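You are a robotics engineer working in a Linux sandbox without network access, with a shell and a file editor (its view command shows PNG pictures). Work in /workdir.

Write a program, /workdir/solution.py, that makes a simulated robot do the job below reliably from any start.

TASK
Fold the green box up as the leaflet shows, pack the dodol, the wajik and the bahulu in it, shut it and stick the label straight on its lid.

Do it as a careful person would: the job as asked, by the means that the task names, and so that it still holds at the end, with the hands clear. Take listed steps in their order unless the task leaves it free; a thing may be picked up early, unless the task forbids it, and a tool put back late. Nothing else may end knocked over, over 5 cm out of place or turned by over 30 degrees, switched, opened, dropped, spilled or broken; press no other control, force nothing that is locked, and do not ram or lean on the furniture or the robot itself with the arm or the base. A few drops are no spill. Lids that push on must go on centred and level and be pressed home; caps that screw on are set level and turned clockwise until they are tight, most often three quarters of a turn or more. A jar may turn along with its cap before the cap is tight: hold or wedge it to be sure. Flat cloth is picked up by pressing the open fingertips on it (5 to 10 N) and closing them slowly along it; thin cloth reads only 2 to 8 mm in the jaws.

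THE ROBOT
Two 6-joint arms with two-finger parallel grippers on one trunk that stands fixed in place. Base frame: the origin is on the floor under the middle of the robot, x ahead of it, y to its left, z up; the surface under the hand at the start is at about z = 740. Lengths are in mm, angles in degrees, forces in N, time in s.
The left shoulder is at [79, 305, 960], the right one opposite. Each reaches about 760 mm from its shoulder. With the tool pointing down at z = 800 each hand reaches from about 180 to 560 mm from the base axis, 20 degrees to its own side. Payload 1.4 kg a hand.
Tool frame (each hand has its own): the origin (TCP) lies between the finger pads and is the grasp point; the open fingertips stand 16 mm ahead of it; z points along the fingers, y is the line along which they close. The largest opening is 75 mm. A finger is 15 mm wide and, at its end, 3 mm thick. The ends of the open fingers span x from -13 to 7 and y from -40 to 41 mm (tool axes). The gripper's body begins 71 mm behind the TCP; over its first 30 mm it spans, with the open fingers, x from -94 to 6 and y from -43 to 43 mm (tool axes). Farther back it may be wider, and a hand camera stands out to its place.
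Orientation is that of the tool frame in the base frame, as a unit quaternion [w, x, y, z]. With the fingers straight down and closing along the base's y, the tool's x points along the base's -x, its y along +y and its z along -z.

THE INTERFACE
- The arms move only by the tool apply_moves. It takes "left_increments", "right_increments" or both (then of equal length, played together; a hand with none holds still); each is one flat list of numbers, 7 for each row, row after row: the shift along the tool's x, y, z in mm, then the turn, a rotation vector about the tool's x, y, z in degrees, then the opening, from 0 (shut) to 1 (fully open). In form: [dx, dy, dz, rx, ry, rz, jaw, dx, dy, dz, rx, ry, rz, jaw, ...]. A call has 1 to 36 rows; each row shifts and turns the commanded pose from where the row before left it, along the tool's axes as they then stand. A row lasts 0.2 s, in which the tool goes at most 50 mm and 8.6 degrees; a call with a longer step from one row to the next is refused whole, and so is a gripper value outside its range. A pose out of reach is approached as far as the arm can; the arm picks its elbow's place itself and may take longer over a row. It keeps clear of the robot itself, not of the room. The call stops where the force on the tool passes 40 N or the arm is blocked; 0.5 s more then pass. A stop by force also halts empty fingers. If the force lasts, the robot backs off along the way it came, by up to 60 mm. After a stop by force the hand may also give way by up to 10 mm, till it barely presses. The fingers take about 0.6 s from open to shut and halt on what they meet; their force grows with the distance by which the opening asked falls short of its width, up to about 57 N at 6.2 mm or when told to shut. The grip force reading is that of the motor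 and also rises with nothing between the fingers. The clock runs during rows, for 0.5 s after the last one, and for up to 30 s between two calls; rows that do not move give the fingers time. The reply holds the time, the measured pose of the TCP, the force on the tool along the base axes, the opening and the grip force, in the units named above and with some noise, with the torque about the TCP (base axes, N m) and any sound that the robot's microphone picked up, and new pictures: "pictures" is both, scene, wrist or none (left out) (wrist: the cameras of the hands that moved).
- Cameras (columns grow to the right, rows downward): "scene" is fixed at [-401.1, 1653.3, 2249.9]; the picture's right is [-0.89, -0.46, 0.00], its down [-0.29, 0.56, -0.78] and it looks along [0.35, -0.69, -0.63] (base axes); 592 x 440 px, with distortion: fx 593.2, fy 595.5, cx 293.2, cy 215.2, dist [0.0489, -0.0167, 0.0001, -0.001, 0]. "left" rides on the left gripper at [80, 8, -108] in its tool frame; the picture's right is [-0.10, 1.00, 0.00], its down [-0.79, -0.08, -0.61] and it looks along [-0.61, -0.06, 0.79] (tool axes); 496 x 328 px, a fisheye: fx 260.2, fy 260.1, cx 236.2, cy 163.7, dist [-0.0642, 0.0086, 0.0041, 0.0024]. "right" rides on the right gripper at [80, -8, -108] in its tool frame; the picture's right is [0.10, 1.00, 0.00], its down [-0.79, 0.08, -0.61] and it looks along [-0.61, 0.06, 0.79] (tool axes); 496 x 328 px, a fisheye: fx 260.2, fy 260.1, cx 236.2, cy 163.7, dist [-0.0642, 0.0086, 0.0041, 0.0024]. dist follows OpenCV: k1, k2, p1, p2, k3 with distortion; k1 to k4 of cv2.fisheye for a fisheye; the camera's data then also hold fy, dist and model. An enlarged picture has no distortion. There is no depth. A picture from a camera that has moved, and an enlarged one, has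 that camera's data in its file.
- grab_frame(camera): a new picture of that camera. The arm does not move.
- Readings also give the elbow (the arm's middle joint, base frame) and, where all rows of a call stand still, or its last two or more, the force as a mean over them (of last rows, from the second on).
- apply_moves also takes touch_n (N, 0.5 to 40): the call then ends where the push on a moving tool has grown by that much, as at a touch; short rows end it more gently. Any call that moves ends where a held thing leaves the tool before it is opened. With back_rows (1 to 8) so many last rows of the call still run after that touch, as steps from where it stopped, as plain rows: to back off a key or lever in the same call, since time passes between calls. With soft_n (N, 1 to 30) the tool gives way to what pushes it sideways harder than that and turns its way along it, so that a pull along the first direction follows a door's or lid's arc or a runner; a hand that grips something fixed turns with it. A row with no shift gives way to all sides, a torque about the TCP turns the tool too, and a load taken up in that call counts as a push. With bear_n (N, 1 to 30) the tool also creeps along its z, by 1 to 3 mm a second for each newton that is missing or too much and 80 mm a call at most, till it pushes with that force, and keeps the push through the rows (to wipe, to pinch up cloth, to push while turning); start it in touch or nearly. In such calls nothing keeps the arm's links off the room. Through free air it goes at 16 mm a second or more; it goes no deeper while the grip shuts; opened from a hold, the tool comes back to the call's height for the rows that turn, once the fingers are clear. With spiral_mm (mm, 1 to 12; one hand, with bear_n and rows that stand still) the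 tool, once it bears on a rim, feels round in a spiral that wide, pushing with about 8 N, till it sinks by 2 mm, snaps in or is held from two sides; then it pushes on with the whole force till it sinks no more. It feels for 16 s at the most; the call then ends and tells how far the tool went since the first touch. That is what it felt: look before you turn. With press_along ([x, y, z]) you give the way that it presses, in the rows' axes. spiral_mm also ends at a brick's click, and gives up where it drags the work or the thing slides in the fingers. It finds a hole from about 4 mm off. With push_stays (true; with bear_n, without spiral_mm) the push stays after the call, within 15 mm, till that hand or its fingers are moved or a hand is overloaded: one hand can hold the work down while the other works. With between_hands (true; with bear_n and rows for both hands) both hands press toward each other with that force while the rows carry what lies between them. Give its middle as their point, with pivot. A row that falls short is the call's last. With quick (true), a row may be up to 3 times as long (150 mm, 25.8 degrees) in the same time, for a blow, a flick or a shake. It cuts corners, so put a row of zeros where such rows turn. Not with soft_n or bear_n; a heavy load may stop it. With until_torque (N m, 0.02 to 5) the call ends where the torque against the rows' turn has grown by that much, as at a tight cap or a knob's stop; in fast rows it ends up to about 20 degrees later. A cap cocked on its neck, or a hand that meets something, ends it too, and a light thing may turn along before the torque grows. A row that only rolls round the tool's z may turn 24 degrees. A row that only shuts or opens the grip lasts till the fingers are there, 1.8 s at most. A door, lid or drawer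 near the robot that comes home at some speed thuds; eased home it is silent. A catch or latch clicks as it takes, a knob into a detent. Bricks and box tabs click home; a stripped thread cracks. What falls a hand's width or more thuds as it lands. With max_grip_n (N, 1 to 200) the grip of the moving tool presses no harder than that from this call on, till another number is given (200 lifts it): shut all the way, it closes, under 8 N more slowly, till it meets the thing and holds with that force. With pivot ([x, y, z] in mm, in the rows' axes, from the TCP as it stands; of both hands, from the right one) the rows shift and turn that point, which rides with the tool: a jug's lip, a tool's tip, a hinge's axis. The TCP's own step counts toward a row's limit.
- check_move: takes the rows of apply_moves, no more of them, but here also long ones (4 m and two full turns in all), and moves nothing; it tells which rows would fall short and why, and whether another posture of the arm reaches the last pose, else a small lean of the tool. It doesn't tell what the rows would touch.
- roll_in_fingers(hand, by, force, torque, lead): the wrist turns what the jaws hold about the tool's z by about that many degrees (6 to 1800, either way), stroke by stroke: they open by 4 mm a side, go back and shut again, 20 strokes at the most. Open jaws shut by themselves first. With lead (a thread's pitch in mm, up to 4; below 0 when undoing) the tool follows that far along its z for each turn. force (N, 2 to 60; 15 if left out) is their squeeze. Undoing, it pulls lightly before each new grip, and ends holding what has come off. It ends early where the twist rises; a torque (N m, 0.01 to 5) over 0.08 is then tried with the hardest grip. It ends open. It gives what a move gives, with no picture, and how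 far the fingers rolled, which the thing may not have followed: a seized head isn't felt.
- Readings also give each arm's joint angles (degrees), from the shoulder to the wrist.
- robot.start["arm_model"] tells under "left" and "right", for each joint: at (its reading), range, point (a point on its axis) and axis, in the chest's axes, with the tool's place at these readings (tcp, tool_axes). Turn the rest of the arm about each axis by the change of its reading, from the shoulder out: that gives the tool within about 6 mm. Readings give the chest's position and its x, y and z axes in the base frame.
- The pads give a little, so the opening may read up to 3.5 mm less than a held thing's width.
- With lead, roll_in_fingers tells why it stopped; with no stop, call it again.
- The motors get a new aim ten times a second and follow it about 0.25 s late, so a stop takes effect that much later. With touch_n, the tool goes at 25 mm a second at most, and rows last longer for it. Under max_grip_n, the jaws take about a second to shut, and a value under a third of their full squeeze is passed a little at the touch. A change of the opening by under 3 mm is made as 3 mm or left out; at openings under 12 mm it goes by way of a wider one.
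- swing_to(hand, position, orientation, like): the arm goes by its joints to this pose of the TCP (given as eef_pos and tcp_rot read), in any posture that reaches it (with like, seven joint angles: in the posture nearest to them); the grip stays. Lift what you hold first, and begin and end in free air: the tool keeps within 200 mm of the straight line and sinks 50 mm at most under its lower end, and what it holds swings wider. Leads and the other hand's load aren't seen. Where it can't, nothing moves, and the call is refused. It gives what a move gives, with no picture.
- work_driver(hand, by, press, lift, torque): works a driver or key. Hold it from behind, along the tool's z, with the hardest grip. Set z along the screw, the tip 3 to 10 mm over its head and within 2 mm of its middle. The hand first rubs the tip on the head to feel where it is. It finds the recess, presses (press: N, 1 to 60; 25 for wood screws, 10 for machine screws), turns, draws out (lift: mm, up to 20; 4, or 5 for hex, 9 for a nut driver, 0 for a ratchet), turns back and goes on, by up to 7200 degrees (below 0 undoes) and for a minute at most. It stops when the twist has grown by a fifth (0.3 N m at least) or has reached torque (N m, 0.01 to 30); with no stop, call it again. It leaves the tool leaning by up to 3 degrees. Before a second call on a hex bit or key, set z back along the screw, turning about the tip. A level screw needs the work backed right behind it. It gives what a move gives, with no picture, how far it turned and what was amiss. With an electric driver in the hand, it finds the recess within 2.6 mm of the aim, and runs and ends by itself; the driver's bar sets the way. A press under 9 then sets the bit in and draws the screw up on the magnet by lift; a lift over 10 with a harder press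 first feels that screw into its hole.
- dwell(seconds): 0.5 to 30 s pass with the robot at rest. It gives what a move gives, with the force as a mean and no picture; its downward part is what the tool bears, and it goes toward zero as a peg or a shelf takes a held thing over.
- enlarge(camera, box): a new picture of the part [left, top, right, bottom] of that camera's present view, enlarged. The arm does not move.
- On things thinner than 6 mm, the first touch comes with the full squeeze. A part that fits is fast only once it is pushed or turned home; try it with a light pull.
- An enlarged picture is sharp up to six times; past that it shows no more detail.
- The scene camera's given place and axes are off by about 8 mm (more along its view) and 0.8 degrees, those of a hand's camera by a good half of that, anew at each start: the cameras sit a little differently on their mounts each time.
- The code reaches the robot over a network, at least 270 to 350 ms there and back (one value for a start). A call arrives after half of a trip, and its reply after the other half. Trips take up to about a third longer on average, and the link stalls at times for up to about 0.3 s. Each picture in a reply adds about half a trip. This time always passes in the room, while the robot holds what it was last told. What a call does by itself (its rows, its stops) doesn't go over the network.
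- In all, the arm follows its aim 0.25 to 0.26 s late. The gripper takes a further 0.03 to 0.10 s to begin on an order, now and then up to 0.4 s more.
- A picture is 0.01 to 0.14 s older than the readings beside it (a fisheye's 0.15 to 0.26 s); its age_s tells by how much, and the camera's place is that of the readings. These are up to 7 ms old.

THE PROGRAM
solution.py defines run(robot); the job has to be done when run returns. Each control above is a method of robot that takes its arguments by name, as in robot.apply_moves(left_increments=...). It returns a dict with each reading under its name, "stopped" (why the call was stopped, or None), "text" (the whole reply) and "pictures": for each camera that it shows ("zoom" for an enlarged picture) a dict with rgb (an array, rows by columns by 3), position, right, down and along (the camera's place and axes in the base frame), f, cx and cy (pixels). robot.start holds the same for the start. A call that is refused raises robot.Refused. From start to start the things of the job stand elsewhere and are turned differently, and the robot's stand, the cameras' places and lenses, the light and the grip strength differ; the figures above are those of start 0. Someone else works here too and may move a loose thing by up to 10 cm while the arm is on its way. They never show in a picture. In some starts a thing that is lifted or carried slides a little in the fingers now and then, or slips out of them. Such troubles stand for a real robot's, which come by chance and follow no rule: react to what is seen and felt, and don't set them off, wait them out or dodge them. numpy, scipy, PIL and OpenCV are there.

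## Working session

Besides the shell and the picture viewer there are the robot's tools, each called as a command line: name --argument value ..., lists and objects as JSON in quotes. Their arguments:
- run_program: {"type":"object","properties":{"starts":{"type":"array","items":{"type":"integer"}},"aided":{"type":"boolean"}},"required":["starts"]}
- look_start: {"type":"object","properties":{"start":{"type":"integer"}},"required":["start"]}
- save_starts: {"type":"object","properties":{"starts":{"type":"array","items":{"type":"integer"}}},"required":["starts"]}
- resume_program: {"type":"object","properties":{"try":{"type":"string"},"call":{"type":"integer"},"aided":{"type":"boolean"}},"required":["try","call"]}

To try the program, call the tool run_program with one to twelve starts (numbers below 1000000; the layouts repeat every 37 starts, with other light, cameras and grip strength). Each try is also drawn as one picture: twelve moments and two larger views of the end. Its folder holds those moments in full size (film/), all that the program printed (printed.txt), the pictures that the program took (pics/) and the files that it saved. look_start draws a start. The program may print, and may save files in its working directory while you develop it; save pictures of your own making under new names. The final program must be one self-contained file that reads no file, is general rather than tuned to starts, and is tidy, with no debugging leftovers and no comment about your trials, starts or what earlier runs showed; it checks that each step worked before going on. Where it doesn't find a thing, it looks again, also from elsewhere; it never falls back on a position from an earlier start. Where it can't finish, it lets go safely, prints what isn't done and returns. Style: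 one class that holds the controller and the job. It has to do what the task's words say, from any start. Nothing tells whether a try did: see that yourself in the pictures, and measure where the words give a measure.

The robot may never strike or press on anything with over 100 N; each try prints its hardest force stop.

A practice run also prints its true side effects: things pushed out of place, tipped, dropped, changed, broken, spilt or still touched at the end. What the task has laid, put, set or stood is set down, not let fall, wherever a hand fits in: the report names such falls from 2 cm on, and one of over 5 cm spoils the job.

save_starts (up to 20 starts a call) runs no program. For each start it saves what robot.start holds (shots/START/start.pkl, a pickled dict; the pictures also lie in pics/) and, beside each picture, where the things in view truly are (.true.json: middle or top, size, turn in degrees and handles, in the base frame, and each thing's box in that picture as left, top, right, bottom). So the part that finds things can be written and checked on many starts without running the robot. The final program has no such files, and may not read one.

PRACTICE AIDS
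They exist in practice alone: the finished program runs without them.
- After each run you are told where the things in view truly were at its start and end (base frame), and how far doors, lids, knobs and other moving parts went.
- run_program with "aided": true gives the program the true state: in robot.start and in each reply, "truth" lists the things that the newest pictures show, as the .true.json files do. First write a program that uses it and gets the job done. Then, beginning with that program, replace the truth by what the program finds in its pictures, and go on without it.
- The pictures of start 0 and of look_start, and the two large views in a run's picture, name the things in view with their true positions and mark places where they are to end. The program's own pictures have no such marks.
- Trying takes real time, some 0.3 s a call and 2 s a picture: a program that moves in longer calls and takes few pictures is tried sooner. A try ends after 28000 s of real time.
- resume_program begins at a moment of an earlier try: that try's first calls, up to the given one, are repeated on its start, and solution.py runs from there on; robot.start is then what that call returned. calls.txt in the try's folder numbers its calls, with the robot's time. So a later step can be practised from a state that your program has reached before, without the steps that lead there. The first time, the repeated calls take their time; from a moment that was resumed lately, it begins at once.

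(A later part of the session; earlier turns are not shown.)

```bash
cd /workdir && python3 - <<'E'
import re
p='src/30_plan.py'; s=open(p).read()
s=s.replace("""                twists = np.maximum(twists - 8 * step.holders.jaws[:, 0], 0) / 45 + twists / 200
""","""                twists = np.maximum(twists - 8 * step.holders.jaws[:, 0], 0)
                twists = twists / 45 + 199 * (twists > TWIST)
""")
s=s.replace("""                found = [job for job in found if self.apart(job.body[:, None], job.holder.body).min() > margin]""",
"""                found = [job for job in found if job.cost < 110 and self.apart(job.body[:, None], job.holder.body).min() > margin]""")
s=s.replace("(0.4, 0.4, 0)","(0.5, 0.5, 0)")
open(p,'w').write(s)
p='src/01_const.py'; s=open(p).read()
s=s.replace("HOLD, LEVER_PRESS, PINCH_PRESS = 27.0, 19.0, 7.5","HOLD, LEVER_PRESS, PINCH_PRESS, TWIST = 27.0, 19.0, 7.5, 800.0")
open(p,'w').write(s)
p='ex/x2.py'; s=open(p).read()
s=s[:s.index('def checkpoint')]+'''def checkpoint(p, k):
    if 'err' in vars(p.robot.r):
        v, p.views = p.views, []; log = p.robot.r.__dict__.pop('log', None)
        pickle.dump((p.__dict__ | dict(robot=None), p.robot.r, p.robot.n), open(f'ck{k}.pkl', 'wb')); p.views = v; p.robot.r.log = log
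    else: pickle.dump((p.__dict__ | dict(robot=None, views=[]), p.robot.start, p.robot.truth, p.robot.n), open(f'ck{k}_call{p.robot.n}.pkl', 'wb')); p.dump()
def _inspect(s, h, after, disturbed=()):
    ok = Packer.inspect(s, h, after, disturbed)
    bad = {n: (round(s.angles[n]), round(s.now(n))) for n in list(s.panels)[1:] if 'top' not in n and abs(s.flap_angle(n) - s.now(n) - (s.now(n.replace('inner', 'top')) if 'inner' in n else 0)) > 9}
    if bad or not ok: say('   INSPECT', ok, bad)
    if bad: s.cheat(); s.unsure = dict.fromkeys(s.unsure, 2.); s.touched = True; Packer.inspect(s, h, {})
    return ok
Dev.inspect = _inspect
def experiment(p, first=0):
    if not first: start_up(p)
    snags = 0
    for k in range(int(first), int(first) + STEPS):
        checkpoint(p, k) if first != .1 or k else 0; t = time.time(); steps = p.folding_steps()
        if not steps: say('TRAY DONE'); break
        say(f'steps {k} {time.time() - t:.1f}s', [s.title for r, s in steps][:6])
        try: p.advance(steps)
        except Snag as e: p.recover(e); p.inspect('left', {}); snags += 1
        if snags > 2 or sum(p.failures.values()) > 6 or p.reply['t'] > LIMIT: break
LIMIT, STEPS = 800, 52
'''
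open(p,'w').write(s)
E
./mk.sh x2 && ./ck.sh 9 22 && (TAG=a timeout 400 python3 sim/go.py 9 0 pre3 "(300,0,-90)" 5 & TAG=a timeout 400 python3 sim/go.py 22 0 pre3 "(305,-53,-88)" 5; wait); ./sm.sh sim/out/run_start9_a/out.txt sim/out/run_start22_a/out.txt
```

```text
22 robot 89 s; real 27 s; calls 38
9 robot 94 s; real 28 s; calls 38
22 robot 238 s; real 64 s; calls 90
9 robot 475 s; real 124 s; calls 178
# sim/out/run_start9_a/out.txt

99 lid back l [306. 11. -89] c46 | back=45(43) lid=-41(-39)
149 lid back r [305 10 -88] c63 NONE NONE NONE NONE NONE NONE NONE NONE NONE NONE NONE NONE
266 lid back l [305 10 -88] NONE c103 NONE NONE | back=17(44) lid=-26(-13) NONE NONE NONE NONE NONE NONE
352 slide by left inner l [243 -7 -94] to [ 263 -2 -102] NONE c133 NONE | lt=20(20) li=33(33)
369 lid back r [ 266. -18 -102] NONE c144 !t=400.4 call 150: arms near 7.4 NONE NONE NONE | back=23(44) lid=-34(-29) NONE NONE NONE NONE NONE NONE
# sim/out/run_start22_a/out.txt

93 slide by right wing r [297 -66 -89] to [297 -73 -81] c44 | rw=85(88)
108 slide by front r [298 -74 -80] to [300 -81 -72] c51 | front=81(84)
123 lid back l [295 -80 -71] c61 | back=39(39) lid=-49(-49)
176 back wall l [277 -84 -69] c78 !t=196.0 call 81: left near plate 1.3 !t=197.0 call 82: left near plate 3.9 !t=197.2 call 82: left near plate 6.5 | back=85(79) lid=-30(-21) lbe=-0(-3) rbe=-0(-3)
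235 lid back l [263 -98 -67]
```

```bash
cd /workdir && sed -n '/def find_edges/,/learning the arms/p' src/20_vision.py; cat sim/par.py; ./sh.sh sim/out/run_start9_a "bw|l|tf" | sed -n 1,60p; ls *.py
```

```text
    def find_edges(self, view, eye, angles, reach):
        """Looks across each visible edge of the model for the edge in the picture."""
        points, outward, up, usable, poses = self.edge_points(eye[:3, 3], angles)
        local = inv(eye)
        pixels = project(view.camera, carry(local, points))
        height, width = view.light.shape
        usable &= (abs(pixels - (width / 2, height / 2)) < (width / 2 - 4, height / 2 - 4)).all(1)
        usable &= unit(carry(local, points))[:, 2] > 0.55
        index = np.flatnonzero(usable)
        index = index[~self.hidden(eye[:3, 3], points[index], poses, self.arm_balls(view, eye @ inv(self.eye(view))))]
        points, outward, pixels = points[index], outward[index], pixels[index]
        across = unit(project(view.camera, carry(local, points + np.cross(up[index], outward))) - pixels)[:, ::-1] * (1, -1)
        across *= np.sign(dot(project(view.camera, carry(local, points + outward)) - pixels, across))[:, None]
        offsets = np.arange(-reach - 3.5, reach + 3.6, 0.5)
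        line = pixels[:, None] + across[:, None] * offsets[:, None]
        green, light = sample(view.green, line), sample(view.light, line)
        inside, beyond = green[:, :-10], green[:, 10:]
        is_green = inside > 0.17 * light[:, :-10] + 3
        colour = (green[:, 3:-7] - green[:, 7:-3]) / np.maximum(inside, 8)
        shade = abs(light[:, 3:-7] - light[:, 7:-3]) / (light[:, :-10] + light[:, 10:] + 10) * 2
        on_green = (beyond > 0.17 * light[:, 10:] + 3) & (np.minimum(green[:, 7:-3], green[:, 8:-2]) > 0.15 * light[:, 7:-3])
        found, strength = peak(is_green * np.where(on_green, np.minimum(shade * 1.5, shade * 0.3 + 0.2), colour),
                               offsets[5:-5], reach)
        return SimpleNamespace(index=index, points=points, across=across, target=pixels + across * found[:, None],
                               off=found, strength=strength, poses=poses)

    def fit_box(self, view, eye, guess, spread, reaches):
        """Fits the camera's pose (box frame) and the creases to a view.

        spread: how far the box (shift, yaw) and the camera (turn, shift) may be off.
        """
        names, free = list(self.panels), self.unsure
        columns = [names.index(name) for name in free]
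        prior = np.r_[spread[0], spread[0], spread[1], [spread[2]] * 3, [spread[3]] * 3, list(free.values())] ** -2.0
        x, start = np.zeros(len(prior)), eye

        def state():
            return (inv(planar(*x[:3], 0)) @ start @ motion(x[3:9]),
                    {name: guess.get(name, self.angles[name]) + d for name, d in zip(free, x[9:])})

        for reach in reaches:
            eye, angles = state()
            e = self.find_edges(view, eye, angles, reach)
            good = e.strength > 0.14
            index, points, across, off = e.index[good], e.points[good], e.across[good], e.off[good]
            local = carry(inv(eye), points)
            slope = np.stack([dot(project(view.camera, local + d * 0.1) - project(view.camera, local), across) * 10
                              for d in np.eye(3)], -1)
            in_box = slope @ eye[:3, :3].T
            parts = [in_box[:, :2], np.radians(np.cross(points, in_box)[:, 2:]),
                     -np.radians(np.cross(local, slope)), -slope]
            for name, column in zip(free, columns):
                panel, place = self.panels[name], e.poses[column]
                parts.append((np.radians(np.cross(points - carry(place, panel.hinge), in_box) @ (place[:3, :3] @ panel.axis))
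                              * self.moved_by[self.edges.panel[index], column])[:, None])
            jacobian, change = np.hstack(parts), np.zeros(len(x))
            trust = np.clip(e.strength[good] / 0.5, 0.25, 1) ** 2 * np.where(self.edges.crease[index] > 0, 0.3, 1)
            for scale in (reach, reach / 2, reach / 3, reach / 4, reach / 4):
                weight = trust / (1 + ((off - jacobian @ change) / scale) ** 2) ** 2 / max(1, reach / 2) ** 2
                normal, pull = jacobian.T @ (jacobian * weight[:, None]), jacobian.T @ (weight * off)
                change = np.linalg.solve(normal + np.diag(prior), pull - prior * x)
            x = x + change
        eye, angles = state()
        normal, pull = normal[3:, 3:], pull[3:] - normal[3:] @ change
        creases = np.linalg.inv(normal[6:, 6:] + np.diag(prior[9:]))
        hit = np.zeros(len(e.index), bool)
        hit[good] = abs(off - jacobian @ change) < 1.3
        doubt = np.diag(np.linalg.inv(jacobian.T @ (jacobian * weight[:, None]) + np.diag(prior))) ** 0.5
        return SimpleNamespace(
            eye=eye, angles=angles, moved=x[:3], doubt=dict(zip(free, doubt[9:])), place_doubt=doubt[:3],
            hits=hit.sum(), share=hit.mean() if len(hit) else 0.0, score=hit.sum() - 0.7 * (~hit).sum(), edges=e, hit=hit,
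            seen={name: hit[(self.edges.panel[e.index] == k) & (self.edges.crease[e.index] == 0)] for k, name in enumerate(names)},
            normal=normal[:6, :6] - normal[:6, 6:] @ creases @ normal[6:, :6],
            pull=pull[:6] - normal[:6, 6:] @ creases @ (pull[6:] - prior[9:] * x[9:]))

    # ---------------------------------------------------------------- learning the arms
CARD_DENSITY, MU_CARD, MU_FINGER, MU_PAD, PAD, IMPRATIO, LIMITS, INNER_END = 190, .5, .55, 1.0, 30, 10, (-150, 170), 227.5
FEEDER_OFF = (0, 42.5, -75)
FEEDER = [(cube((-59, -59, 0), (59, 61, 74.9)), (50, 52, 58))]
LEAFLETS = {}
LEAFLET = [(carry(swing(np.zeros(3), Y, 25.), cube((0, -150, 0), (4, 150, 220))), (200, 200, 195))]
def crease(s, a, dt):
    p = s.peak = np.clip(s.peak, a - 15, a + 15); s.peak += (a - p) * dt / 17 * (abs(a - .6 * p) > .4 * abs(p) + 6)
    s.m.qpos_spring[s.ca] = np.radians(.6 * s.peak) if not RATCHET else np.radians(ratchet(s, a, dt)); s.m.jnt_stiffness[s.cj] = 2.3e-3 * s.clen
RATCHET = True
def ratchet(s, a, dt):
    r = s.rest
    r = np.where(a > r, np.maximum(r, .6 * (a - 15)), np.where(a < 0, np.minimum(r, .6 * (a + 15)), r))
    r = r + np.where(a > 0, np.maximum(.6 * a - r, 0), np.minimum(.6 * a - r, 0)) * dt / 17 * (abs(a - r) > 4)
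    s.rest = r; return r
def extras(s):
    m, d = s.m, s.d
    for h in HANDS:
        e = m.equality(h + ' tab').id
        if not d.eq_active[e]:
            p = np.array([-SIDE[h] * 227.5, 0, 1.5]); w = carry(inv(s.B('floor')) @ s.B(h + ' inner'), p)
            if abs(w[0]) > 89 and w[2] < 9 and abs(w[0]) < 100:
                m.eq_data[e, :3] = p / 1e3; m.eq_data[e, 3:6] = w / 1e3; d.eq_active[e] = 1; s.sounds.append('click')
 look left [41] hits 165 0.79 misfit 1 place [306. 11. -89.9] NEW 0.1s
steps 0 0.6s ['lid back', 'lid back', 'lid back']
=== lid back by left cost -46 along [ 4.7 2.1 -8.6] box [306. 11. -89.9] 
 look left [43] hits 269 0.73 misfit 3 place [305.1 11.2 -90.5] 0.1s
[46] pinch x1.00 | l tip[-21.8 214.5 29. ] err[ 0.3 -0.8 1.2] F[ 2.6 8.4 -1.4] w2.7 | r tip[ 50.5 -39.5 5.1] err[ 0.2 -2.6 3.7] F[ 1.4 0.4 26. ] w0 B300,0,741,-90,0 l=0.8 tf=102.9
[47] lift x1.00 | l tip[-20.8 107.2 177.4] err[ 0.8 -1.9 -2.1] F[ 3.8 7.7 -2.8] w2.5 | r tip[ 54. -40.2 5.4] err[ 3.7 -3.3 3.9] F[ 3.3 -0.3 27.6] w0 B296,-2,742,-88,1 bw=58.7 l=9.1 tf=49.1
[50] down x0.92 | l tip[-21.2 214.6 34.5] err[0.6 9.5 3. ] F[ 1.6 14.7 0.6] w2.7 | r tip[ 54.2 -34.7 5.1] err[3.9 2.2 3.6] F[ 4.3 -2.5 27.8] w0 B302,-3,741,-88,0 bw=10.0 l=-10.6 tf=105.7
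[51] first x1.04 | l tip[-21.7 187.4 40.2] err[ 0.2 15.7 8.1] F[ 1. 18.6 -1. ] w2.6 | r tip[ 54.1 -34.7 5.1] err[3.8 2.2 3.6] F[ 3.8 -5. 27.8] w0 B302,-2,741,-88,0 bw=49.2 l=-67.1 tf=124.5
[52] second x1.19 | l tip[-23.7 145.2 36.6] err[-1.8 6.3 1.3] F[ 2.2 20.2 -1.9] w2.7 | r tip[ 53.7 -35. 5. ] err[3.4 1.9 3.5] F[ 3.9 -6.2 27.9] w0 B300,-2,741,-87,0 bw=82.2 l=-112.2 tf=134.6
[55] leave x1.27 | l tip[-24.2 191.5 96.7] err[-2.5 2.1 1.1] F[-1.6 -1.4 -2.8] w34.0 | r tip[ 52.3 -36.3 5.1] err[2. 0.6 3.6] F[ 3. 0.2 26.3] w0 B299,-0,741,-88,0 bw=43.3 l=-39.3 tf=86.0
 look left [57] hits 203 0.60 misfit 2 place [305.1 10.8 -88.3] NEW back=45(43)~1.2 lid=-41(-39)~1.7 1.4s
steps 1 0.4s ['lid back', 'lid back', 'lid back']
=== lid back by right cost -50 along [-4.7 2.1 -8.6] box [305.1 10.8 -88.3] 
 look right [60] hits 249 0.58 misfit 1 place [305.1 10.9 -88.3] 0.4s
[63] pinch x1.00 | r tip[ -6.6 200. 81.7] err[-0.9 2.9 3.3] F[-3.6 8.4 0.5] w2.2 | l tip[-81.4 -18. 4.1] err[-1.4 -0. 1.1] F[-1. 0.9 26.6] w44.9 B300,-1,741,-88,0 bw=37.5 l=-29.2 tf=96.4
[64] first x1.00 | r tip[ -5.9 180.3 36.3] err[0.6 5. 2.3] F[-2.5 15.1 2. ] w2.3 | l tip[-81.3 -17.5 4.1] err[-1.3 0.5 1.1] F[-1.1 -3.8 26.1] w45.0 B298,-1,741,-88,0 bw=50.0 l=-72.9 tf=128.1
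[65] second x1.05 | r tip[ -4.6 134.8 33.8] err[ 1.8 -7.7 -3.6] F[-3.2 17.7 0.1] w2.6 | l tip[-82.7 -13.8 4.4] err[-2.7 4.2 1.4] F[-1.7 -4.6 26.9] w45.2 B274,-4,743,-88,1 bw=66.1 l=-98.9 tf=134.6
[68] leave x1.00 | r tip[ -8.1 180.5 93.1] err[ -1.5 -12.9 -4.4] F[ 0.2 -2.7 -4. ] w34.1 | l tip[-81.8 -12.5 4.5] err[-1.8 5.5 1.5] F[-1. 2. 26.3] w44.9 B261,-10,741,-87,0 bw=40.4 l=-26.9 tf=77.4
 look right [70] NONE 1.2s
 look right [73] NONE 1.7s
 look left [76] NONE 1.7s
 look right [78] NONE 1.5s
 look right [81] NONE 1.6s
 look left [84] NONE 1.4s
 INSPECT False {'lid': (-67, -24)}
 look right [85] NONE 0.3s
 look right [87] NONE 0.4s
 look left [90] NONE 0.5s
 look right [93] NONE 0.4s
 look right [95] NONE 0.4s
 look left [98] NONE 0.5s
steps 2 0.4s ['lid back', 'lid back', 'lid back']
=== lid back by left cost -46 along [ 4.7 2.1 -8.6] box [305.1 10.9 -88.3] 
 look left [100] NONE 0.4s
[103] pinch x1.00 | l tip[ 33.5 191. 106. ] err[-0.1 -0.8 -0.4] F[-5.3 -8.7 0.6] w0 | r tip[134.5 -17.8 7.1] err[-0.5 0.2 4.1] F[ 1. 1.1 26.5] w45.1 B235,-22,753,-94,13 bw=19.3 l=-10.8 tf=86.0
[104] first x1.00 | l tip[ 25. 106.8 8.1] err[ -8.4 -64.8 -22.1] F[2.5 9.6 7.9] w0 | r tip[134.6 -17.9 5.3] err[-0.4 0.1 2.3] F[ 0.8 -2.6 23.5] w45.2 B234,-22,748,-94,7 bw=9.8 l=-5.2 tf=86.0
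[105] second x0.70 | l tip[29.4 80. 10.4] err[ -4.1 -58.9 -23. ] F[ 5.3 8.6 -1.9] w0 | r tip[134.5 -17.6 5.3] err[-0.5 0.4 2.3] F[ 0.3 -2. 24. ] w44.9 B235,-22,748,-94,6 bw=10.0 l=-5.5 tf=86.0
[108] leave x0.70 | l tip[ 36.4 187. 96.2] err[ 3. -1.8 2.3] F[-0.5 -2.6 -3.6] w34.0 | r tip[133.4 -14.7 5.5] err[-1.6 3.3 2.5] F[ 0.8 1.6 24.3] w44.8 B237,-20,747,-94,6 bw=10.6 l=-7.0 tf=86.0
 look left [110] NONE 1.2s
 look left [112] NONE 1.5s
 look right [115] hits 191 0.55 misfit 3 place [243.1 -7.6 -94.5] NEW back=17(44)~1.9 lid=-26(-13)~2.1 1.5s
 INSPECT True {'back': (17, 44), 'lid': (-26, -13)}
 look left [116] NONE 0.3s
 look left [119] NONE 0.4s
 look right [122] NONE 0.4s
 look left [125] NONE 0.4s
 look left [127] NONE 0.5s
 look right [130] NONE 0.5s
steps 3 0.7s ['lid back', 'lid back', 'lid back']
=== slide by left inner by left cost -30 along [-0. -2.9 -9.6] box [243.1 -7.6 -94.5] to [ 263.9 -2.7 -102.5]
 look left [132] NONE 0.3s
[133] pinch x1.00 | l tip[-163.9 7.8 24.6] err[ 2.2 13.8 -13.5] F[-0.9 -1.3 -4.2] w2.0 B255,-23,745,-94,2 bw=43.0 l=-13.7 tf=86.0
[135] leave x1.00 | l tip[-167.2 -5.8 79.7] err[-1.1 0.2 0.1] F[-0.1 -0.6 -3.8] w34.0 B261,-30,741,-102,0 bw=43.7 l=-13.3 tf=86.1
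 look left [136] NONE 1.4s
 look left [138] hits 351 0.57 misfit 2 place [ 266. -18.8 -102.6] NEW lt=20(20)~7.8 li=33(33)~7.9 1.7s
steps 4 0.6s ['lid back', 'lid back', 'lid back']
=== lid back by right cost -58 along [-4.7 -0. -8.8] box [ 266. -18.8 -102.6] 
 look right [141] NONE 0.4s
[144] pinch x1.00 | r tip[-57.1 192.1 123.3] err[ 0.5 2.8 -3. ] F[ 6. -7.8 -1.9] w2.1 | l tip[-85.1 17.7 5.6] err[ 1. -0.3 4.1] F[-1.4 0.5 26.6] w0 B263,-32,741,-102,0 bw=45.5 l=-18.4 tf=63.8
[145] lift x1.00 | r tip[-54.2 121.9 179.5] err[2.9 2.5 2. ] F[-3.7 7.1 2. ] w2.6 | l tip[-83.4 19.7 5.6] err[2.7 1.7 4.1] F[-1.1 -1.2 25.3] w0 B262,-33,743,-103,1 bw=70.7 l=-11.1 tf=46.0
an1.py
an10.py
an11.py
an2.py
an3.py
an4.py
an5.py
an6.py
an7.py
an8.py
an9.py
diag.py
dry.py
e1.py
e10.py
e11.py
e2.py
e3.py
e4.py
e5.py
e6.py
e7.py
e8.py
e9.py
lay.py
lib0.py
lib1.py
maps.py
maps2.py
mont.py
solution.py
t1.py
t2.py
t3.py
t4.py
t5.py
vis0.py
```

```bash
cd /workdir && python3 - <<'E'
p='sim/par.py'; s=open(p).read()
s=s.replace("""    r = np.where(a > r, np.maximum(r, .6 * (a - 15)), np.where(a < 0, np.minimum(r, .6 * (a + 15)), r))
    r = r + np.where(a > 0, np.maximum(.6 * a - r, 0), np.minimum(.6 * a - r, 0)) * dt / 17 * (abs(a - r) > 4)""",
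"""    r = np.where(a > 15, np.maximum(r, .6 * (a - 15)), np.where(a < -15, np.minimum(r, .6 * (a + 15)), r))
    r = r + np.where(a > 0, np.maximum(.6 * a - r, 0), np.minimum(.6 * a - r, 0)) * dt / 17 * (abs(a - r) > 4)""")
open(p,'w').write(s)
p='src/20_vision.py'; s=open(p).read()
s=s.replace("fit.hits < 50 or fit.share < 0.55","fit.hits < 50 or fit.share < 0.45")
open(p,'w').write(s)
p='ex/x2.py'; s=open(p).read()
s=s.replace("""def _inspect(s, h, after, disturbed=()):
    ok = Packer.inspect(s, h, after, disturbed)
""","""def true_place(s):
    t = s.robot.truth['green box']; M = s.offset @ planar(*t['centre'][:2], t['yaw']); return np.r_[M[:2, 3], heading(M)]
def _inspect(s, h, after, disturbed=()):
    ok = Packer.inspect(s, h, after, disturbed); off = wrap(s.box_places[-1] - true_place(s))
""")
s=s.replace("""    if bad or not ok: say('   INSPECT', ok, bad)
    if bad: s.cheat(); s.unsure = dict.fromkeys(s.unsure, 2.); s.touched = True; Packer.inspect(s, h, {})
""","""    if norm(off * (1, 1, 3)) > 12: bad['place'] = off
    if bad or not ok: say('   INSPECT', ok, bad)
    if bad: s.cheat(); s.unsure = dict.fromkeys(s.unsure, 2.); s.box_places.append(true_place(s)); s.adjust(); s.touched = True; s.look(h)
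""")
s=s.replace("""say(p.arms[h].learnt)
    truth_obstacles(p)
""","""say(p.arms[h].learnt)
    truth_obstacles(p); t = p.robot.truth['green box']; p.offset = p.box @ inv(planar(*t['centre'][:2], t['yaw']))
""")
open(p,'w').write(s)
E
./mk.sh x2 && ./ck.sh 9 22 && (TAG=a timeout 300 python3 sim/go.py 9 0 pre3 "(300,0,-90)" 7 & timeout 300 python3 sim/go.py 22 0 ; wait); ./sm.sh sim/out/run_start9_a/out.txt sim/out/run_start22/out.txt
```

```text
22 robot 89 s; real 26 s; calls 38
9 robot 94 s; real 28 s; calls 38
9 robot 352 s; real 80 s; calls 122
22 robot 727 s; real 193 s; calls 274
# sim/out/run_start9_a/out.txt

99 lid back l [306 11. -89] c46 | back=43(43) lid=-67(-67)
149 back wall l [302 12 -87] c63 | back=79(79) lid=-67(-67) lbe=-0(-3) rbe=-0(-3)
203 back wall l [285 16 -83] c77 | back=81(81) lid=-66(-67) lbe=-0(-5) rbe=-0(-5)
255 push left back ear l [275 17 -80] !SNAG the left hand has no free way | lbe=-5(-5) rbe=-0(-5)
266 push right front ear r [275 17 -80] c95 | rfe=85(84) rw=84(88)
304 push right back ear r [276 19 -81] c109 | front=81(84) rbe=81(77) rw=84(88)
338 slide by right inner r [281. 18 -79] to [300 -0 -87] c119 | rt=20(20) ri=34(33) rw=84(88)
# sim/out/run_start22/out.txt

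88 lever right inner r [296 -68 -90] c41 | ri=21(20)
104 fold right inner 115 r [296 -68 -90. ] c50 | rt=22(8) ri=17(30)
121 lever left inner l [322 7 -92] c57 | li=20(20) rt=21(8) ri=17(30)
137 fold left inner 115 l [322 6 -92] c66 !SNAG the flap is not in the fingers | lt=19(12) li=24(30) rt=19(8) ri=16(30)
155 fold right inner 115 r [324 -25 -92] c74 | lt=17(12) li=23(30) rt=25(20) ri=27(31)
168 slide by left inner l [328 -17 -92] to [248 -97 -92] c81 | lt=18(14) li=26(30) rt=26(20) ri=28(31)
182 lever tuck r [ 248 -127 -91. ] c88 | tuck=20(20) li=27(30) rt=26(20) ri=28(31)
203 fold tuck 152 r [ 245 -127 -90] c98 | tuck=42(44) li=27(30) rt=25(20) ri=27(31)
240 fold tuck 152 r [ 235 -121 -91] c107 | tuck=84(87) rt=25(20) ri=27(31)
274 slide by tuck r [ 231 -114 -91] to [ 393 -86 -171] c116 | tuck=84(87) rt=25(20) ri=27(31)
293 lever front r [ 404 -87 -172. ] c123 | front=18(19) rt=25(20) ri=27(31)
309 fold front 150 r [ 404 -89 -171] c133 !SNAG the flap is not in the fingers | front=8(43) lfe=6(-0) rt=25(20) ri=27(31)
329 fold front 150 r [ 412 -121 -170] c142 | front=84(86) lfe=-3(-14) rfe=0(-14)
372 lever right wing r [ 411 -53 -164] c152 | rw=16(19)
404 fold right wing 110 r [ 411 -62 -160] c163 !SNAG the flap is not in the fingers | rw=25(44)
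424 push right wing r [ 435 -40 -159] c174 | rw=86(85)
466 slide by front l [ 437. -41 -159. ] to [ 410 -58 -175. ] c184 | front=90(86)
480 lever left wing r [ 415 -67 -175] c191 | lw=22(20)
501 fold left wing 152 r [ 415. -69 -175] c202 !t=516.8 call 203: right palm touches back 11.9 !t=516.8 call 203: right palm touches left back ear 6.1 !t=532.0 call 205: right palm touches left wing 5.6 | lw=57(39)
562 fold left wing 110 r [350 -35 166. ] c220 | lw=53(56)
579 push left wing r [348 -20 163] c229 | lw=82(84)
618 fold left wing 152 r [349 -22 163] c240 | lw=86(89)
656 lid back r [369 -11 163] c251 | back=45(45) lid=-71(-70) lw=86(89) !SNAG no step can be done with the box where it is | lw=86(89) !SNAG no step can be done with the box where it is | lw=85(89) rw=82(85) !SNAG no step can be done with the box where it is | lw=84(89) rw=82(85)
```

run_program --starts '[9,22,21,8,23,19]' --aided true

```text
start 9: the program ran to its end; ended at 48 s after 18 calls; force stops 0; side effects: none; picture: runs/022_start9/film.png
truly, at the start (base frame, mm): green box middle [311.0, 24.0, 741.0], turned -86.0 degrees; dodol middle [483.0, 202.0, 749.0], turned -97.0 degrees; green box inside top [315.0, 25.0, 743.0], turned -86.0 degrees; wajik middle [446.0, 346.0, 749.0], turned 127.0 degrees; bahulu middle [280.0, 440.0, 749.0], turned -47.0 degrees; label middle [361.0, -349.0, 815.0], turned -69.0 degrees; green box right front ear middle [234.0, -99.0, 741.0], turned to -0.0 degrees (shut 90.0, open 0.0); green box right outer wall middle [319.0, -105.0, 741.0], turned to -0.0 degrees (shut 90.0, open 0.0); green box front wall middle [226.0, 19.0, 741.0], turned to 0.0 degrees (shut 90.0, open 0.0); green box right wall top middle [321.0, -140.0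, 741.0], turned to 0.0 degrees (shut 90.0, open 0.0); green box left inner wall middle [299.0, 223.0, 741.0], turned to 0.0 degrees (shut 90.0, open 0.0); green box right inner wall middle [323.0, -174.0, 741.0], turned to 0.0 degrees (shut 90.0, open 0.0); green box right back ear middle [402.0, -89.0, 741.0], turned to 0.0 degrees (shut 90.0, open 0.0); green box left wall top middle [301.0, 189.0, 741.0], turned to 0.0 degrees (shut 90.0, open 0.0); green box back wall middle [396.0, 30.0, 741.0], turned to -0.0 degrees (shut 90.0, open 0.0); green box left outer wall middle [303.0, 154.0, 741.0], turned to -0.0 degrees (shut 90.0, open 0.0)
truly, at the end (base frame, mm): green box middle [311.0, 24.0, 741.0], turned -86.0 degrees; dodol middle [483.0, 202.0, 749.0], turned -97.0 degrees; green box inside top [315.0, 25.0, 743.0], turned -86.0 degrees; wajik middle [446.0, 346.0, 749.0], turned 127.0 degrees; bahulu middle [280.0, 440.0, 749.0], turned -47.0 degrees; label middle [361.0, -349.0, 815.0], turned -69.0 degrees; green box left front ear middle [220.0, 138.0, 741.0], turned to -0.0 degrees (shut 90.0, open 0.0); green box left inner wall middle [299.0, 223.0, 741.0], turned to 0.0 degrees (shut 90.0, open 0.0); green box left wall top middle [301.0, 189.0, 741.0], turned to 0.0 degrees (shut 90.0, open 0.0); green box left outer wall middle [303.0, 154.0, 741.0], turned to -0.0 degrees (shut 90.0, open 0.0); label feeder middle [401.0, -333.0, 777.0], turned -69.0 degrees; green box left back ear middle [388.0, 148.0, 741.0], turned to 0.0 degrees (shut 90.0, open 0.0); green box front wall middle [226.0, 19.0, 741.0], turned to 0.0 degrees (shut 90.0, open 0.0); green box right inner wall middle [323.0, -174.0, 741.0], turned to 0.0 degrees (shut 90.0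, open 0.0); green box back wall middle [396.0, 30.0, 741.0], turned to -0.0 degrees (shut 90.0, open 0.0); green box left lid wing middle [473.0, 145.0, 741.0], turned to 0.0 degrees (shut 90.0, open 0.0)
truly, parts that move: green box right front ear turns from 90 (shut) to 0 (open) degrees: -0 at the start, -0 to -0 on the way, -0 at the end; green box right outer wall turns from 90 (shut) to 0 (open) degrees: -0 at the start, -0 to -0 on the way, -0 at the end; green box front wall turns from 90 (shut) to 0 (open) degrees: 0 at the start, 0 to 0 on the way, 0 at the end; green box right wall top turns from 90 (shut) to 0 (open) degrees: 0 at the start, 0 to 0 on the way, 0 at the end; green box left inner wall turns from 90 (shut) to 0 (open) degrees: 0 at the start, 0 to 0 on the way, 0 at the end; green box right inner wall turns from 90 (shut) to 0 (open) degrees: 0 at the start, 0 to 0 on the way, 0 at the end; green box right back ear turns from 90 (shut) to 0 (open) degrees: 0 at the start, 0 to 0 on the way, 0 at the end; green box left wall top turns from 90 (shut) to 0 (open) degrees: 0 at the start, 0 to 0 on the way, 0 at the end

start 22: the program ran to its end; ended at 89 s after 35 calls; force stops 0; side effects: none; picture: runs/022_start22/film.png
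truly, at the start (base frame, mm): green box middle [305.0, -53.0, 741.0], turned -88.0 degrees; dodol middle [567.0, 133.0, 749.0], turned -11.0 degrees; green box inside top [309.0, -52.0, 743.0], turned -88.0 degrees; wajik middle [459.0, 240.0, 749.0], turned 154.0 degrees; bahulu middle [288.0, 271.0, 749.0], turned -12.0 degrees; label middle [579.0, -324.0, 815.0], turned -128.0 degrees; green box left inner wall middle [298.0, 146.0, 741.0], turned to 0.0 degrees (shut 90.0, open 0.0); green box front wall middle [219.0, -55.0, 741.0], turned to -0.0 degrees (shut 90.0, open 0.0); green box left wall top middle [300.0, 112.0, 741.0], turned to 0.0 degrees (shut 90.0, open 0.0); green box right front ear middle [224.0, -174.0, 741.0], turned to -0.0 degrees (shut 90.0, open 0.0); green box right outer wall middle [309.0, -183.0, 741.0], turned to -0.0 degrees (shut 90.0, open 0.0); green box left back ear middle [385.0, 69.0, 741.0], turned to 0.0 degrees (shut 90.0, open 0.0); green box back wall middle [390.0, -50.0, 741.0], turned to -0.0 degrees (shut 90.0, open 0.0); green box left outer wall middle [301.0, 77.0, 741.0], turned to -0.0 degrees (shut 90.0, open 0.0); green box right wall top middle [310.0, -217.0, 741.0], turned to 0.0 degrees (shut 90.0, open 0.0); green box right back ear middle [392.0, -169.0, 741.0], turned to 0.0 degrees (shut 90.0, open 0.0)
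truly, at the end (base frame, mm): green box middle [305.0, -53.0, 741.0], turned -88.0 degrees; dodol middle [567.0, 133.0, 749.0], turned -11.0 degrees; green box inside top [309.0, -52.0, 743.0], turned -88.0 degrees; wajik middle [459.0, 240.0, 749.0], turned 154.0 degrees; bahulu middle [288.0, 271.0, 749.0], turned -12.0 degrees; label middle [579.0, -324.0, 815.0], turned -128.0 degrees; green box right front ear middle [224.0, -174.0, 741.0], turned to -0.0 degrees (shut 90.0, open 0.0); green box right outer wall middle [309.0, -183.0, 741.0], turned to -0.0 degrees (shut 90.0, open 0.0); green box right wall top middle [310.0, -217.0, 741.0], turned to 0.0 degrees (shut 90.0, open 0.0); green box right inner wall middle [311.0, -252.0, 741.0], turned to 0.0 degrees (shut 90.0, open 0.0); green box front wall middle [219.0, -55.0, 741.0], turned to -0.0 degrees (shut 90.0, open 0.0); green box right back ear middle [392.0, -169.0, 741.0], turned to 0.0 degrees (shut 90.0, open 0.0); green box back wall middle [390.0, -50.0, 741.0], turned to -0.0 degrees (shut 90.0, open 0.0); green box right lid wing middle [478.0, -157.0, 741.0], turned to 0.0 degrees (shut 90.0, open 0.0); green box left front ear middle [217.0, 63.0, 741.0], turned to -0.0 degrees (shut 90.0, open 0.0); green box lid middle [474.0, -47.0, 741.0], turned to -0.0 degrees (shut 90.0, open 0.0)
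truly, parts that move: green box left inner wall turns from 90 (shut) to 0 (open) degrees: 0 at the start, 0 to 0 on the way, 0 at the end; green box front wall turns from 90 (shut) to 0 (open) degrees: -0 at the start, -0 to -0 on the way, -0 at the end; green box left wall top turns from 90 (shut) to 0 (open) degrees: 0 at the start, 0 to 0 on the way, 0 at the end; green box right front ear turns from 90 (shut) to 0 (open) degrees: -0 at the start, -0 to -0 on the way, -0 at the end; green box right outer wall turns from 90 (shut) to 0 (open) degrees: -0 at the start, -0 to -0 on the way, -0 at the end; green box left back ear turns from 90 (shut) to 0 (open) degrees: 0 at the start, 0 to 0 on the way, 0 at the end; green box back wall turns from 90 (shut) to 0 (open) degrees: -0 at the start, -0 to -0 on the way, -0 at the end; green box left outer wall turns from 90 (shut) to 0 (open) degrees: -0 at the start, -0 to -0 on the way, -0 at the end

start 21: the program ran to its end; ended at 90 s after 37 calls; force stops 0; side effects: none; picture: runs/022_start21/film.png
truly, at the start (base frame, mm): green box middle [324.0, -73.0, 741.0], turned -74.0 degrees; dodol middle [523.0, 227.0, 749.0], turned -177.0 degrees; green box inside top [328.0, -72.0, 743.0], turned -74.0 degrees; wajik middle [301.0, 406.0, 749.0], turned -122.0 degrees; bahulu middle [433.0, 231.0, 749.0], turned -87.0 degrees; label middle [482.0, -347.0, 815.0], turned -82.0 degrees; green box front wall middle [242.0, -97.0, 741.0], turned to 0.0 degrees (shut 90.0, open 0.0); green box back wall middle [407.0, -50.0, 741.0], turned to -0.0 degrees (shut 90.0, open 0.0); green box right outer wall middle [360.0, -198.0, 741.0], turned to -0.0 degrees (shut 90.0, open 0.0);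 green box right front ear middle [276.0, -210.0, 741.0], turned to -0.0 degrees (shut 90.0, open 0.0); green box left outer wall middle [289.0, 52.0, 741.0], turned to -0.0 degrees (shut 90.0, open 0.0); green box right back ear middle [438.0, -164.0, 741.0], turned to 0.0 degrees (shut 90.0, open 0.0); green box left front ear middle [211.0, 18.0, 741.0], turned to -0.0 degrees (shut 90.0, open 0.0); green box left back ear middle [373.0, 64.0, 741.0], turned to 0.0 degrees (shut 90.0, open 0.0); green box right wall top middle [370.0, -232.0, 741.0], turned to 0.0 degrees (shut 90.0, open 0.0); green box lid middle [487.0, -27.0, 741.0], turned to -0.0 degrees (shut 90.0, open 0.0)
truly, at the end (base frame, mm): green box middle [324.0, -73.0, 741.0], turned -74.0 degrees; dodol middle [523.0, 227.0, 749.0], turned -177.0 degrees; green box inside top [328.0, -72.0, 743.0], turned -74.0 degrees; wajik middle [301.0, 406.0, 749.0], turned -122.0 degrees; bahulu middle [433.0, 231.0, 749.0], turned -87.0 degrees; label middle [482.0, -347.0, 815.0], turned -82.0 degrees; green box right front ear middle [276.0, -210.0, 741.0], turned to -0.0 degrees (shut 90.0, open 0.0); green box right wall top middle [370.0, -232.0, 741.0], turned to 0.0 degrees (shut 90.0, open 0.0); green box right outer wall middle [360.0, -198.0, 741.0], turned to -0.0 degrees (shut 90.0, open 0.0); green box right inner wall middle [379.0, -265.0, 741.0], turned to 0.0 degrees (shut 90.0, open 0.0); green box front wall middle [242.0, -97.0, 741.0], turned to 0.0 degrees (shut 90.0, open 0.0); green box right back ear middle [438.0, -164.0, 741.0], turned to 0.0 degrees (shut 90.0, open 0.0); green box back wall middle [407.0, -50.0, 741.0], turned to -0.0 degrees (shut 90.0, open 0.0); label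 feeder middle [525.0, -341.0, 777.0], turned -82.0 degrees; green box left front ear middle [211.0, 18.0, 741.0], turned to -0.0 degrees (shut 90.0, open 0.0); green box right lid wing middle [518.0, -132.0, 741.0], turned to 0.0 degrees (shut 90.0, open 0.0)
truly, parts that move: green box front wall turns from 90 (shut) to 0 (open) degrees: 0 at the start, 0 to 0 on the way, 0 at the end; green box back wall turns from 90 (shut) to 0 (open) degrees: -0 at the start, -0 to -0 on the way, -0 at the end; green box right outer wall turns from 90 (shut) to 0 (open) degrees: -0 at the start, -0 to -0 on the way, -0 at the end; green box right front ear turns from 90 (shut) to 0 (open) degrees: -0 at the start, -0 to -0 on the way, -0 at the end; green box left outer wall turns from 90 (shut) to 0 (open) degrees: -0 at the start, -0 to -0 on the way, -0 at the end; green box right back ear turns from 90 (shut) to 0 (open) degrees: 0 at the start, 0 to 0 on the way, 0 at the end; green box left front ear turns from 90 (shut) to 0 (open) degrees: -0 at the start, -0 to -0 on the way, -0 at the end; green box left back ear turns from 90 (shut) to 0 (open) degrees: 0 at the start, 0 to 0 on the way, 0 at the end

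start 8: the program ran to its end; ended at 45 s after 18 calls; force stops 0; side effects: none; picture: runs/022_start8/film.png
truly, at the start (base frame, mm): green box middle [349.0, -46.0, 741.0], turned -103.0 degrees; dodol middle [472.0, 275.0, 749.0], turned -50.0 degrees; green box inside top [353.0, -47.0, 743.0], turned -103.0 degrees; wajik middle [443.0, 404.0, 749.0], turned 6.0 degrees; bahulu middle [268.0, 157.0, 749.0], turned 124.0 degrees; label middle [525.0, -305.0, 815.0], turned -103.0 degrees; green box front wall middle [266.0, -27.0, 741.0], turned to 0.0 degrees (shut 90.0, open 0.0); green box right outer wall middle [321.0, -173.0, 741.0], turned to -0.0 degrees (shut 90.0, open 0.0); green box right front ear middle [241.0, -143.0, 741.0], turned to -0.0 degrees (shut 90.0, open 0.0); green box back wall middle [433.0, -65.0, 741.0], turned to -0.0 degrees (shut 90.0, open 0.0); green box right wall top middle [313.0, -207.0, 741.0], turned to 0.0 degrees (shut 90.0, open 0.0); green box right back ear middle [405.0, -180.0, 741.0], turned to 0.0 degrees (shut 90.0, open 0.0); green box right inner wall middle [306.0, -240.0, 741.0], turned to 0.0 degrees (shut 90.0, open 0.0); green box left front ear middle [293.0, 89.0, 741.0], turned to -0.0 degrees (shut 90.0, open 0.0); green box left outer wall middle [378.0, 81.0, 741.0], turned to -0.0 degrees (shut 90.0, open 0.0); green box left inner wall middle [393.0, 149.0, 741.0], turned to 0.0 degrees (shut 90.0, open 0.0)
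truly, at the end (base frame, mm): green box middle [349.0, -46.0, 741.0], turned -103.0 degrees; dodol middle [472.0, 275.0, 749.0], turned -50.0 degrees; green box inside top [353.0, -47.0, 743.0], turned -103.0 degrees; wajik middle [443.0, 404.0, 749.0], turned 6.0 degrees; bahulu middle [268.0, 157.0, 749.0], turned 124.0 degrees; label middle [525.0, -305.0, 815.0], turned -103.0 degrees; green box left front ear middle [293.0, 89.0, 741.0], turned to -0.0 degrees (shut 90.0, open 0.0); green box left wall top middle [385.0, 115.0, 741.0], turned to 0.0 degrees (shut 90.0, open 0.0); green box left inner wall middle [393.0, 149.0, 741.0], turned to 0.0 degrees (shut 90.0, open 0.0); green box left outer wall middle [378.0, 81.0, 741.0], turned to -0.0 degrees (shut 90.0, open 0.0); green box front wall middle [266.0, -27.0, 741.0], turned to 0.0 degrees (shut 90.0, open 0.0); green box right inner wall middle [306.0, -240.0, 741.0], turned to 0.0 degrees (shut 90.0, open 0.0); green box right wall top middle [313.0, -207.0, 741.0], turned to 0.0 degrees (shut 90.0, open 0.0); green box left back ear middle [457.0, 52.0, 741.0], turned to 0.0 degrees (shut 90.0, open 0.0); green box right outer wall middle [321.0, -173.0, 741.0], turned to -0.0 degrees (shut 90.0, open 0.0); green box right front ear middle [241.0, -143.0, 741.0], turned to -0.0 degrees (shut 90.0, open 0.0)
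truly, parts that move: green box front wall turns from 90 (shut) to 0 (open) degrees: 0 at the start, 0 to 0 on the way, 0 at the end; green box right outer wall turns from 90 (shut) to 0 (open) degrees: -0 at the start, -0 to -0 on the way, -0 at the end; green box right front ear turns from 90 (shut) to 0 (open) degrees: -0 at the start, -0 to -0 on the way, -0 at the end; green box back wall turns from 90 (shut) to 0 (open) degrees: -0 at the start, -0 to -0 on the way, -0 at the end; green box right wall top turns from 90 (shut) to 0 (open) degrees: 0 at the start, 0 to 0 on the way, 0 at the end; green box right back ear turns from 90 (shut) to 0 (open) degrees: 0 at the start, 0 to 0 on the way, 0 at the end; green box right inner wall turns from 90 (shut) to 0 (open) degrees: 0 at the start, 0 to 0 on the way, 0 at the end; green box left front ear turns from 90 (shut) to 0 (open) degrees: -0 at the start, -0 to -0 on the way, -0 at the end

start 23: the program ran to its end; ended at 16 s after 8 calls; force stops 0; side effects: none; picture: runs/022_start23/film.png
truly, at the start (base frame, mm): green box middle [368.0, 42.0, 741.0], turned -87.0 degrees; dodol middle [667.0, 267.0, 749.0], turned -64.0 degrees; green box inside top [372.0, 42.0, 743.0], turned -87.0 degrees; wajik middle [527.0, 359.0, 749.0], turned 30.0 degrees; bahulu middle [396.0, 377.0, 749.0], turned 108.0 degrees; label middle [500.0, -179.0, 815.0], turned -126.0 degrees; green box right front ear middle [289.0, -81.0, 741.0], turned to -0.0 degrees (shut 90.0, open 0.0); green box left inner wall middle [359.0, 241.0, 741.0], turned to 0.0 degrees (shut 90.0, open 0.0); green box front wall middle [283.0, 38.0, 741.0], turned to 0.0 degrees (shut 90.0, open 0.0); green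 box left wall top middle [360.0, 207.0, 741.0], turned to 0.0 degrees (shut 90.0, open 0.0); green box right outer wall middle [374.0, -88.0, 741.0], turned to -0.0 degrees (shut 90.0, open 0.0); green box left outer wall middle [362.0, 172.0, 741.0], turned to -0.0 degrees (shut 90.0, open 0.0); green box right wall top middle [375.0, -123.0, 741.0], turned to 0.0 degrees (shut 90.0, open 0.0); green box left back ear middle [446.0, 164.0, 741.0], turned to 0.0 degrees (shut 90.0, open 0.0); green box right inner wall middle [377.0, -157.0, 741.0], turned to 0.0 degrees (shut 90.0, open 0.0); green box left front ear middle [278.0, 157.0, 741.0], turned to -0.0 degrees (shut 90.0, open 0.0)
truly, at the end (base frame, mm): green box middle [368.0, 42.0, 741.0], turned -87.0 degrees; dodol middle [667.0, 267.0, 749.0], turned -64.0 degrees; green box inside top [372.0, 42.0, 743.0], turned -87.0 degrees; wajik middle [527.0, 359.0, 749.0], turned 30.0 degrees; bahulu middle [396.0, 377.0, 749.0], turned 108.0 degrees; label middle [500.0, -179.0, 815.0], turned -126.0 degrees; green box left front ear middle [278.0, 157.0, 741.0], turned to -0.0 degrees (shut 90.0, open 0.0); green box left wall top middle [360.0, 207.0, 741.0], turned to 0.0 degrees (shut 90.0, open 0.0); green box left inner wall middle [359.0, 241.0, 741.0], turned to 0.0 degrees (shut 90.0, open 0.0); green box left outer wall middle [362.0, 172.0, 741.0], turned to -0.0 degrees (shut 90.0, open 0.0); green box front wall middle [283.0, 38.0, 741.0], turned to 0.0 degrees (shut 90.0, open 0.0); green box left back ear middle [446.0, 164.0, 741.0], turned to 0.0 degrees (shut 90.0, open 0.0); green box back wall middle [453.0, 46.0, 741.0], turned to -0.0 degrees (shut 90.0, open 0.0); green box right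 front ear middle [289.0, -81.0, 741.0], turned to -0.0 degrees (shut 90.0, open 0.0); green box right inner wall middle [377.0, -157.0, 741.0], turned to 0.0 degrees (shut 90.0, open 0.0); green box left lid wing middle [532.0, 160.0, 741.0], turned to 0.0 degrees (shut 90.0, open 0.0)
truly, parts that move: green box right front ear turns from 90 (shut) to 0 (open) degrees: -0 at the start, -0 to -0 on the way, -0 at the end; green box left inner wall turns from 90 (shut) to 0 (open) degrees: 0 at the start, 0 to 0 on the way, 0 at the end; green box front wall turns from 90 (shut) to 0 (open) degrees: 0 at the start, 0 to 0 on the way, 0 at the end; green box left wall top turns from 90 (shut) to 0 (open) degrees: 0 at the start, 0 to 0 on the way, 0 at the end; green box right outer wall turns from 90 (shut) to 0 (open) degrees: -0 at the start, -0 to -0 on the way, -0 at the end; green box left outer wall turns from 90 (shut) to 0 (open) degrees: -0 at the start, -0 to -0 on the way, -0 at the end; green box right wall top turns from 90 (shut) to 0 (open) degrees: 0 at the start, 0 to 0 on the way, 0 at the end; green box left back ear turns from 90 (shut) to 0 (open) degrees: 0 at the start, 0 to 0 on the way, 0 at the end

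start 19: the program ran to its end; ended at 41 s after 18 calls; force stops 0; side effects: none; picture: runs/022_start19/film.png
truly, at the start (base frame, mm): green box middle [343.0, 121.0, 741.0], turned -106.0 degrees; dodol middle [522.0, 490.0, 749.0], turned 60.0 degrees; green box inside top [347.0, 120.0, 743.0], turned -106.0 degrees; wajik middle [497.0, 344.0, 749.0], turned 119.0 degrees; bahulu middle [410.0, 464.0, 749.0], turned -160.0 degrees; label middle [550.0, -291.0, 815.0], turned -87.0 degrees; green box right outer wall middle [306.0, -4.0, 741.0], turned to -0.0 degrees (shut 90.0, open 0.0); green box right wall top middle [296.0, -37.0, 741.0], turned to 0.0 degrees (shut 90.0, open 0.0); green box right front ear middle [229.0, 31.0, 741.0], turned to -0.0 degrees (shut 90.0, open 0.0); green box right inner wall middle [287.0, -70.0, 741.0], turned to 0.0 degrees (shut 90.0, open 0.0); green box right back ear middle [390.0, -17.0, 741.0], turned to 0.0 degrees (shut 90.0, open 0.0); green box front wall middle [261.0, 145.0, 741.0], turned to 0.0 degrees (shut 90.0, open 0.0); green box left inner wall middle [399.0, 312.0, 741.0], turned to 0.0 degrees (shut 90.0, open 0.0); green box back wall middle [425.0, 97.0, 741.0], turned to -0.0 degrees (shut 90.0, open 0.0); green box left front ear middle [296.0, 259.0, 741.0], turned to -0.0 degrees (shut 90.0, open 0.0); green box left wall top middle [389.0, 279.0, 741.0], turned to 0.0 degrees (shut 90.0, open 0.0)
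truly, at the end (base frame, mm): green box middle [343.0, 121.0, 741.0], turned -106.0 degrees; dodol middle [522.0, 490.0, 749.0], turned 60.0 degrees; green box inside top [347.0, 120.0, 743.0], turned -106.0 degrees; wajik middle [497.0, 344.0, 749.0], turned 119.0 degrees; bahulu middle [410.0, 464.0, 749.0], turned -160.0 degrees; label middle [550.0, -291.0, 815.0], turned -87.0 degrees; green box left front ear middle [296.0, 259.0, 741.0], turned to -0.0 degrees (shut 90.0, open 0.0); green box left wall top middle [389.0, 279.0, 741.0], turned to 0.0 degrees (shut 90.0, open 0.0); green box left outer wall middle [380.0, 246.0, 741.0], turned to -0.0 degrees (shut 90.0, open 0.0); green box left inner wall middle [399.0, 312.0, 741.0], turned to 0.0 degrees (shut 90.0, open 0.0); green box front wall middle [261.0, 145.0, 741.0], turned to 0.0 degrees (shut 90.0, open 0.0); green box left back ear middle [457.0, 211.0, 741.0], turned to 0.0 degrees (shut 90.0, open 0.0); green box back wall middle [425.0, 97.0, 741.0], turned to -0.0 degrees (shut 90.0, open 0.0); green box right front ear middle [229.0, 31.0, 741.0], turned to -0.0 degrees (shut 90.0, open 0.0); green box left lid wing middle [537.0, 179.0, 741.0], turned to 0.0 degrees (shut 90.0, open 0.0); green box right outer wall middle [306.0, -4.0, 741.0], turned to -0.0 degrees (shut 90.0, open 0.0)
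truly, parts that move: green box right outer wall turns from 90 (shut) to 0 (open) degrees: -0 at the start, -0 to -0 on the way, -0 at the end; green box right wall top turns from 90 (shut) to 0 (open) degrees: 0 at the start, 0 to 0 on the way, 0 at the end; green box right front ear turns from 90 (shut) to 0 (open) degrees: -0 at the start, -0 to -0 on the way, -0 at the end; green box right inner wall turns from 90 (shut) to 0 (open) degrees: 0 at the start, 0 to 0 on the way, 0 at the end; green box right back ear turns from 90 (shut) to 0 (open) degrees: 0 at the start, 0 to 0 on the way, 0 at the end; green box front wall turns from 90 (shut) to 0 (open) degrees: 0 at the start, 0 to 0 on the way, 0 at the end; green box left inner wall turns from 90 (shut) to 0 (open) degrees: 0 at the start, 0 to 0 on the way, 0 at the end; green box back wall turns from 90 (shut) to 0 (open) degrees: -0 at the start, -0 to -0 on the way, -0 at the end
```

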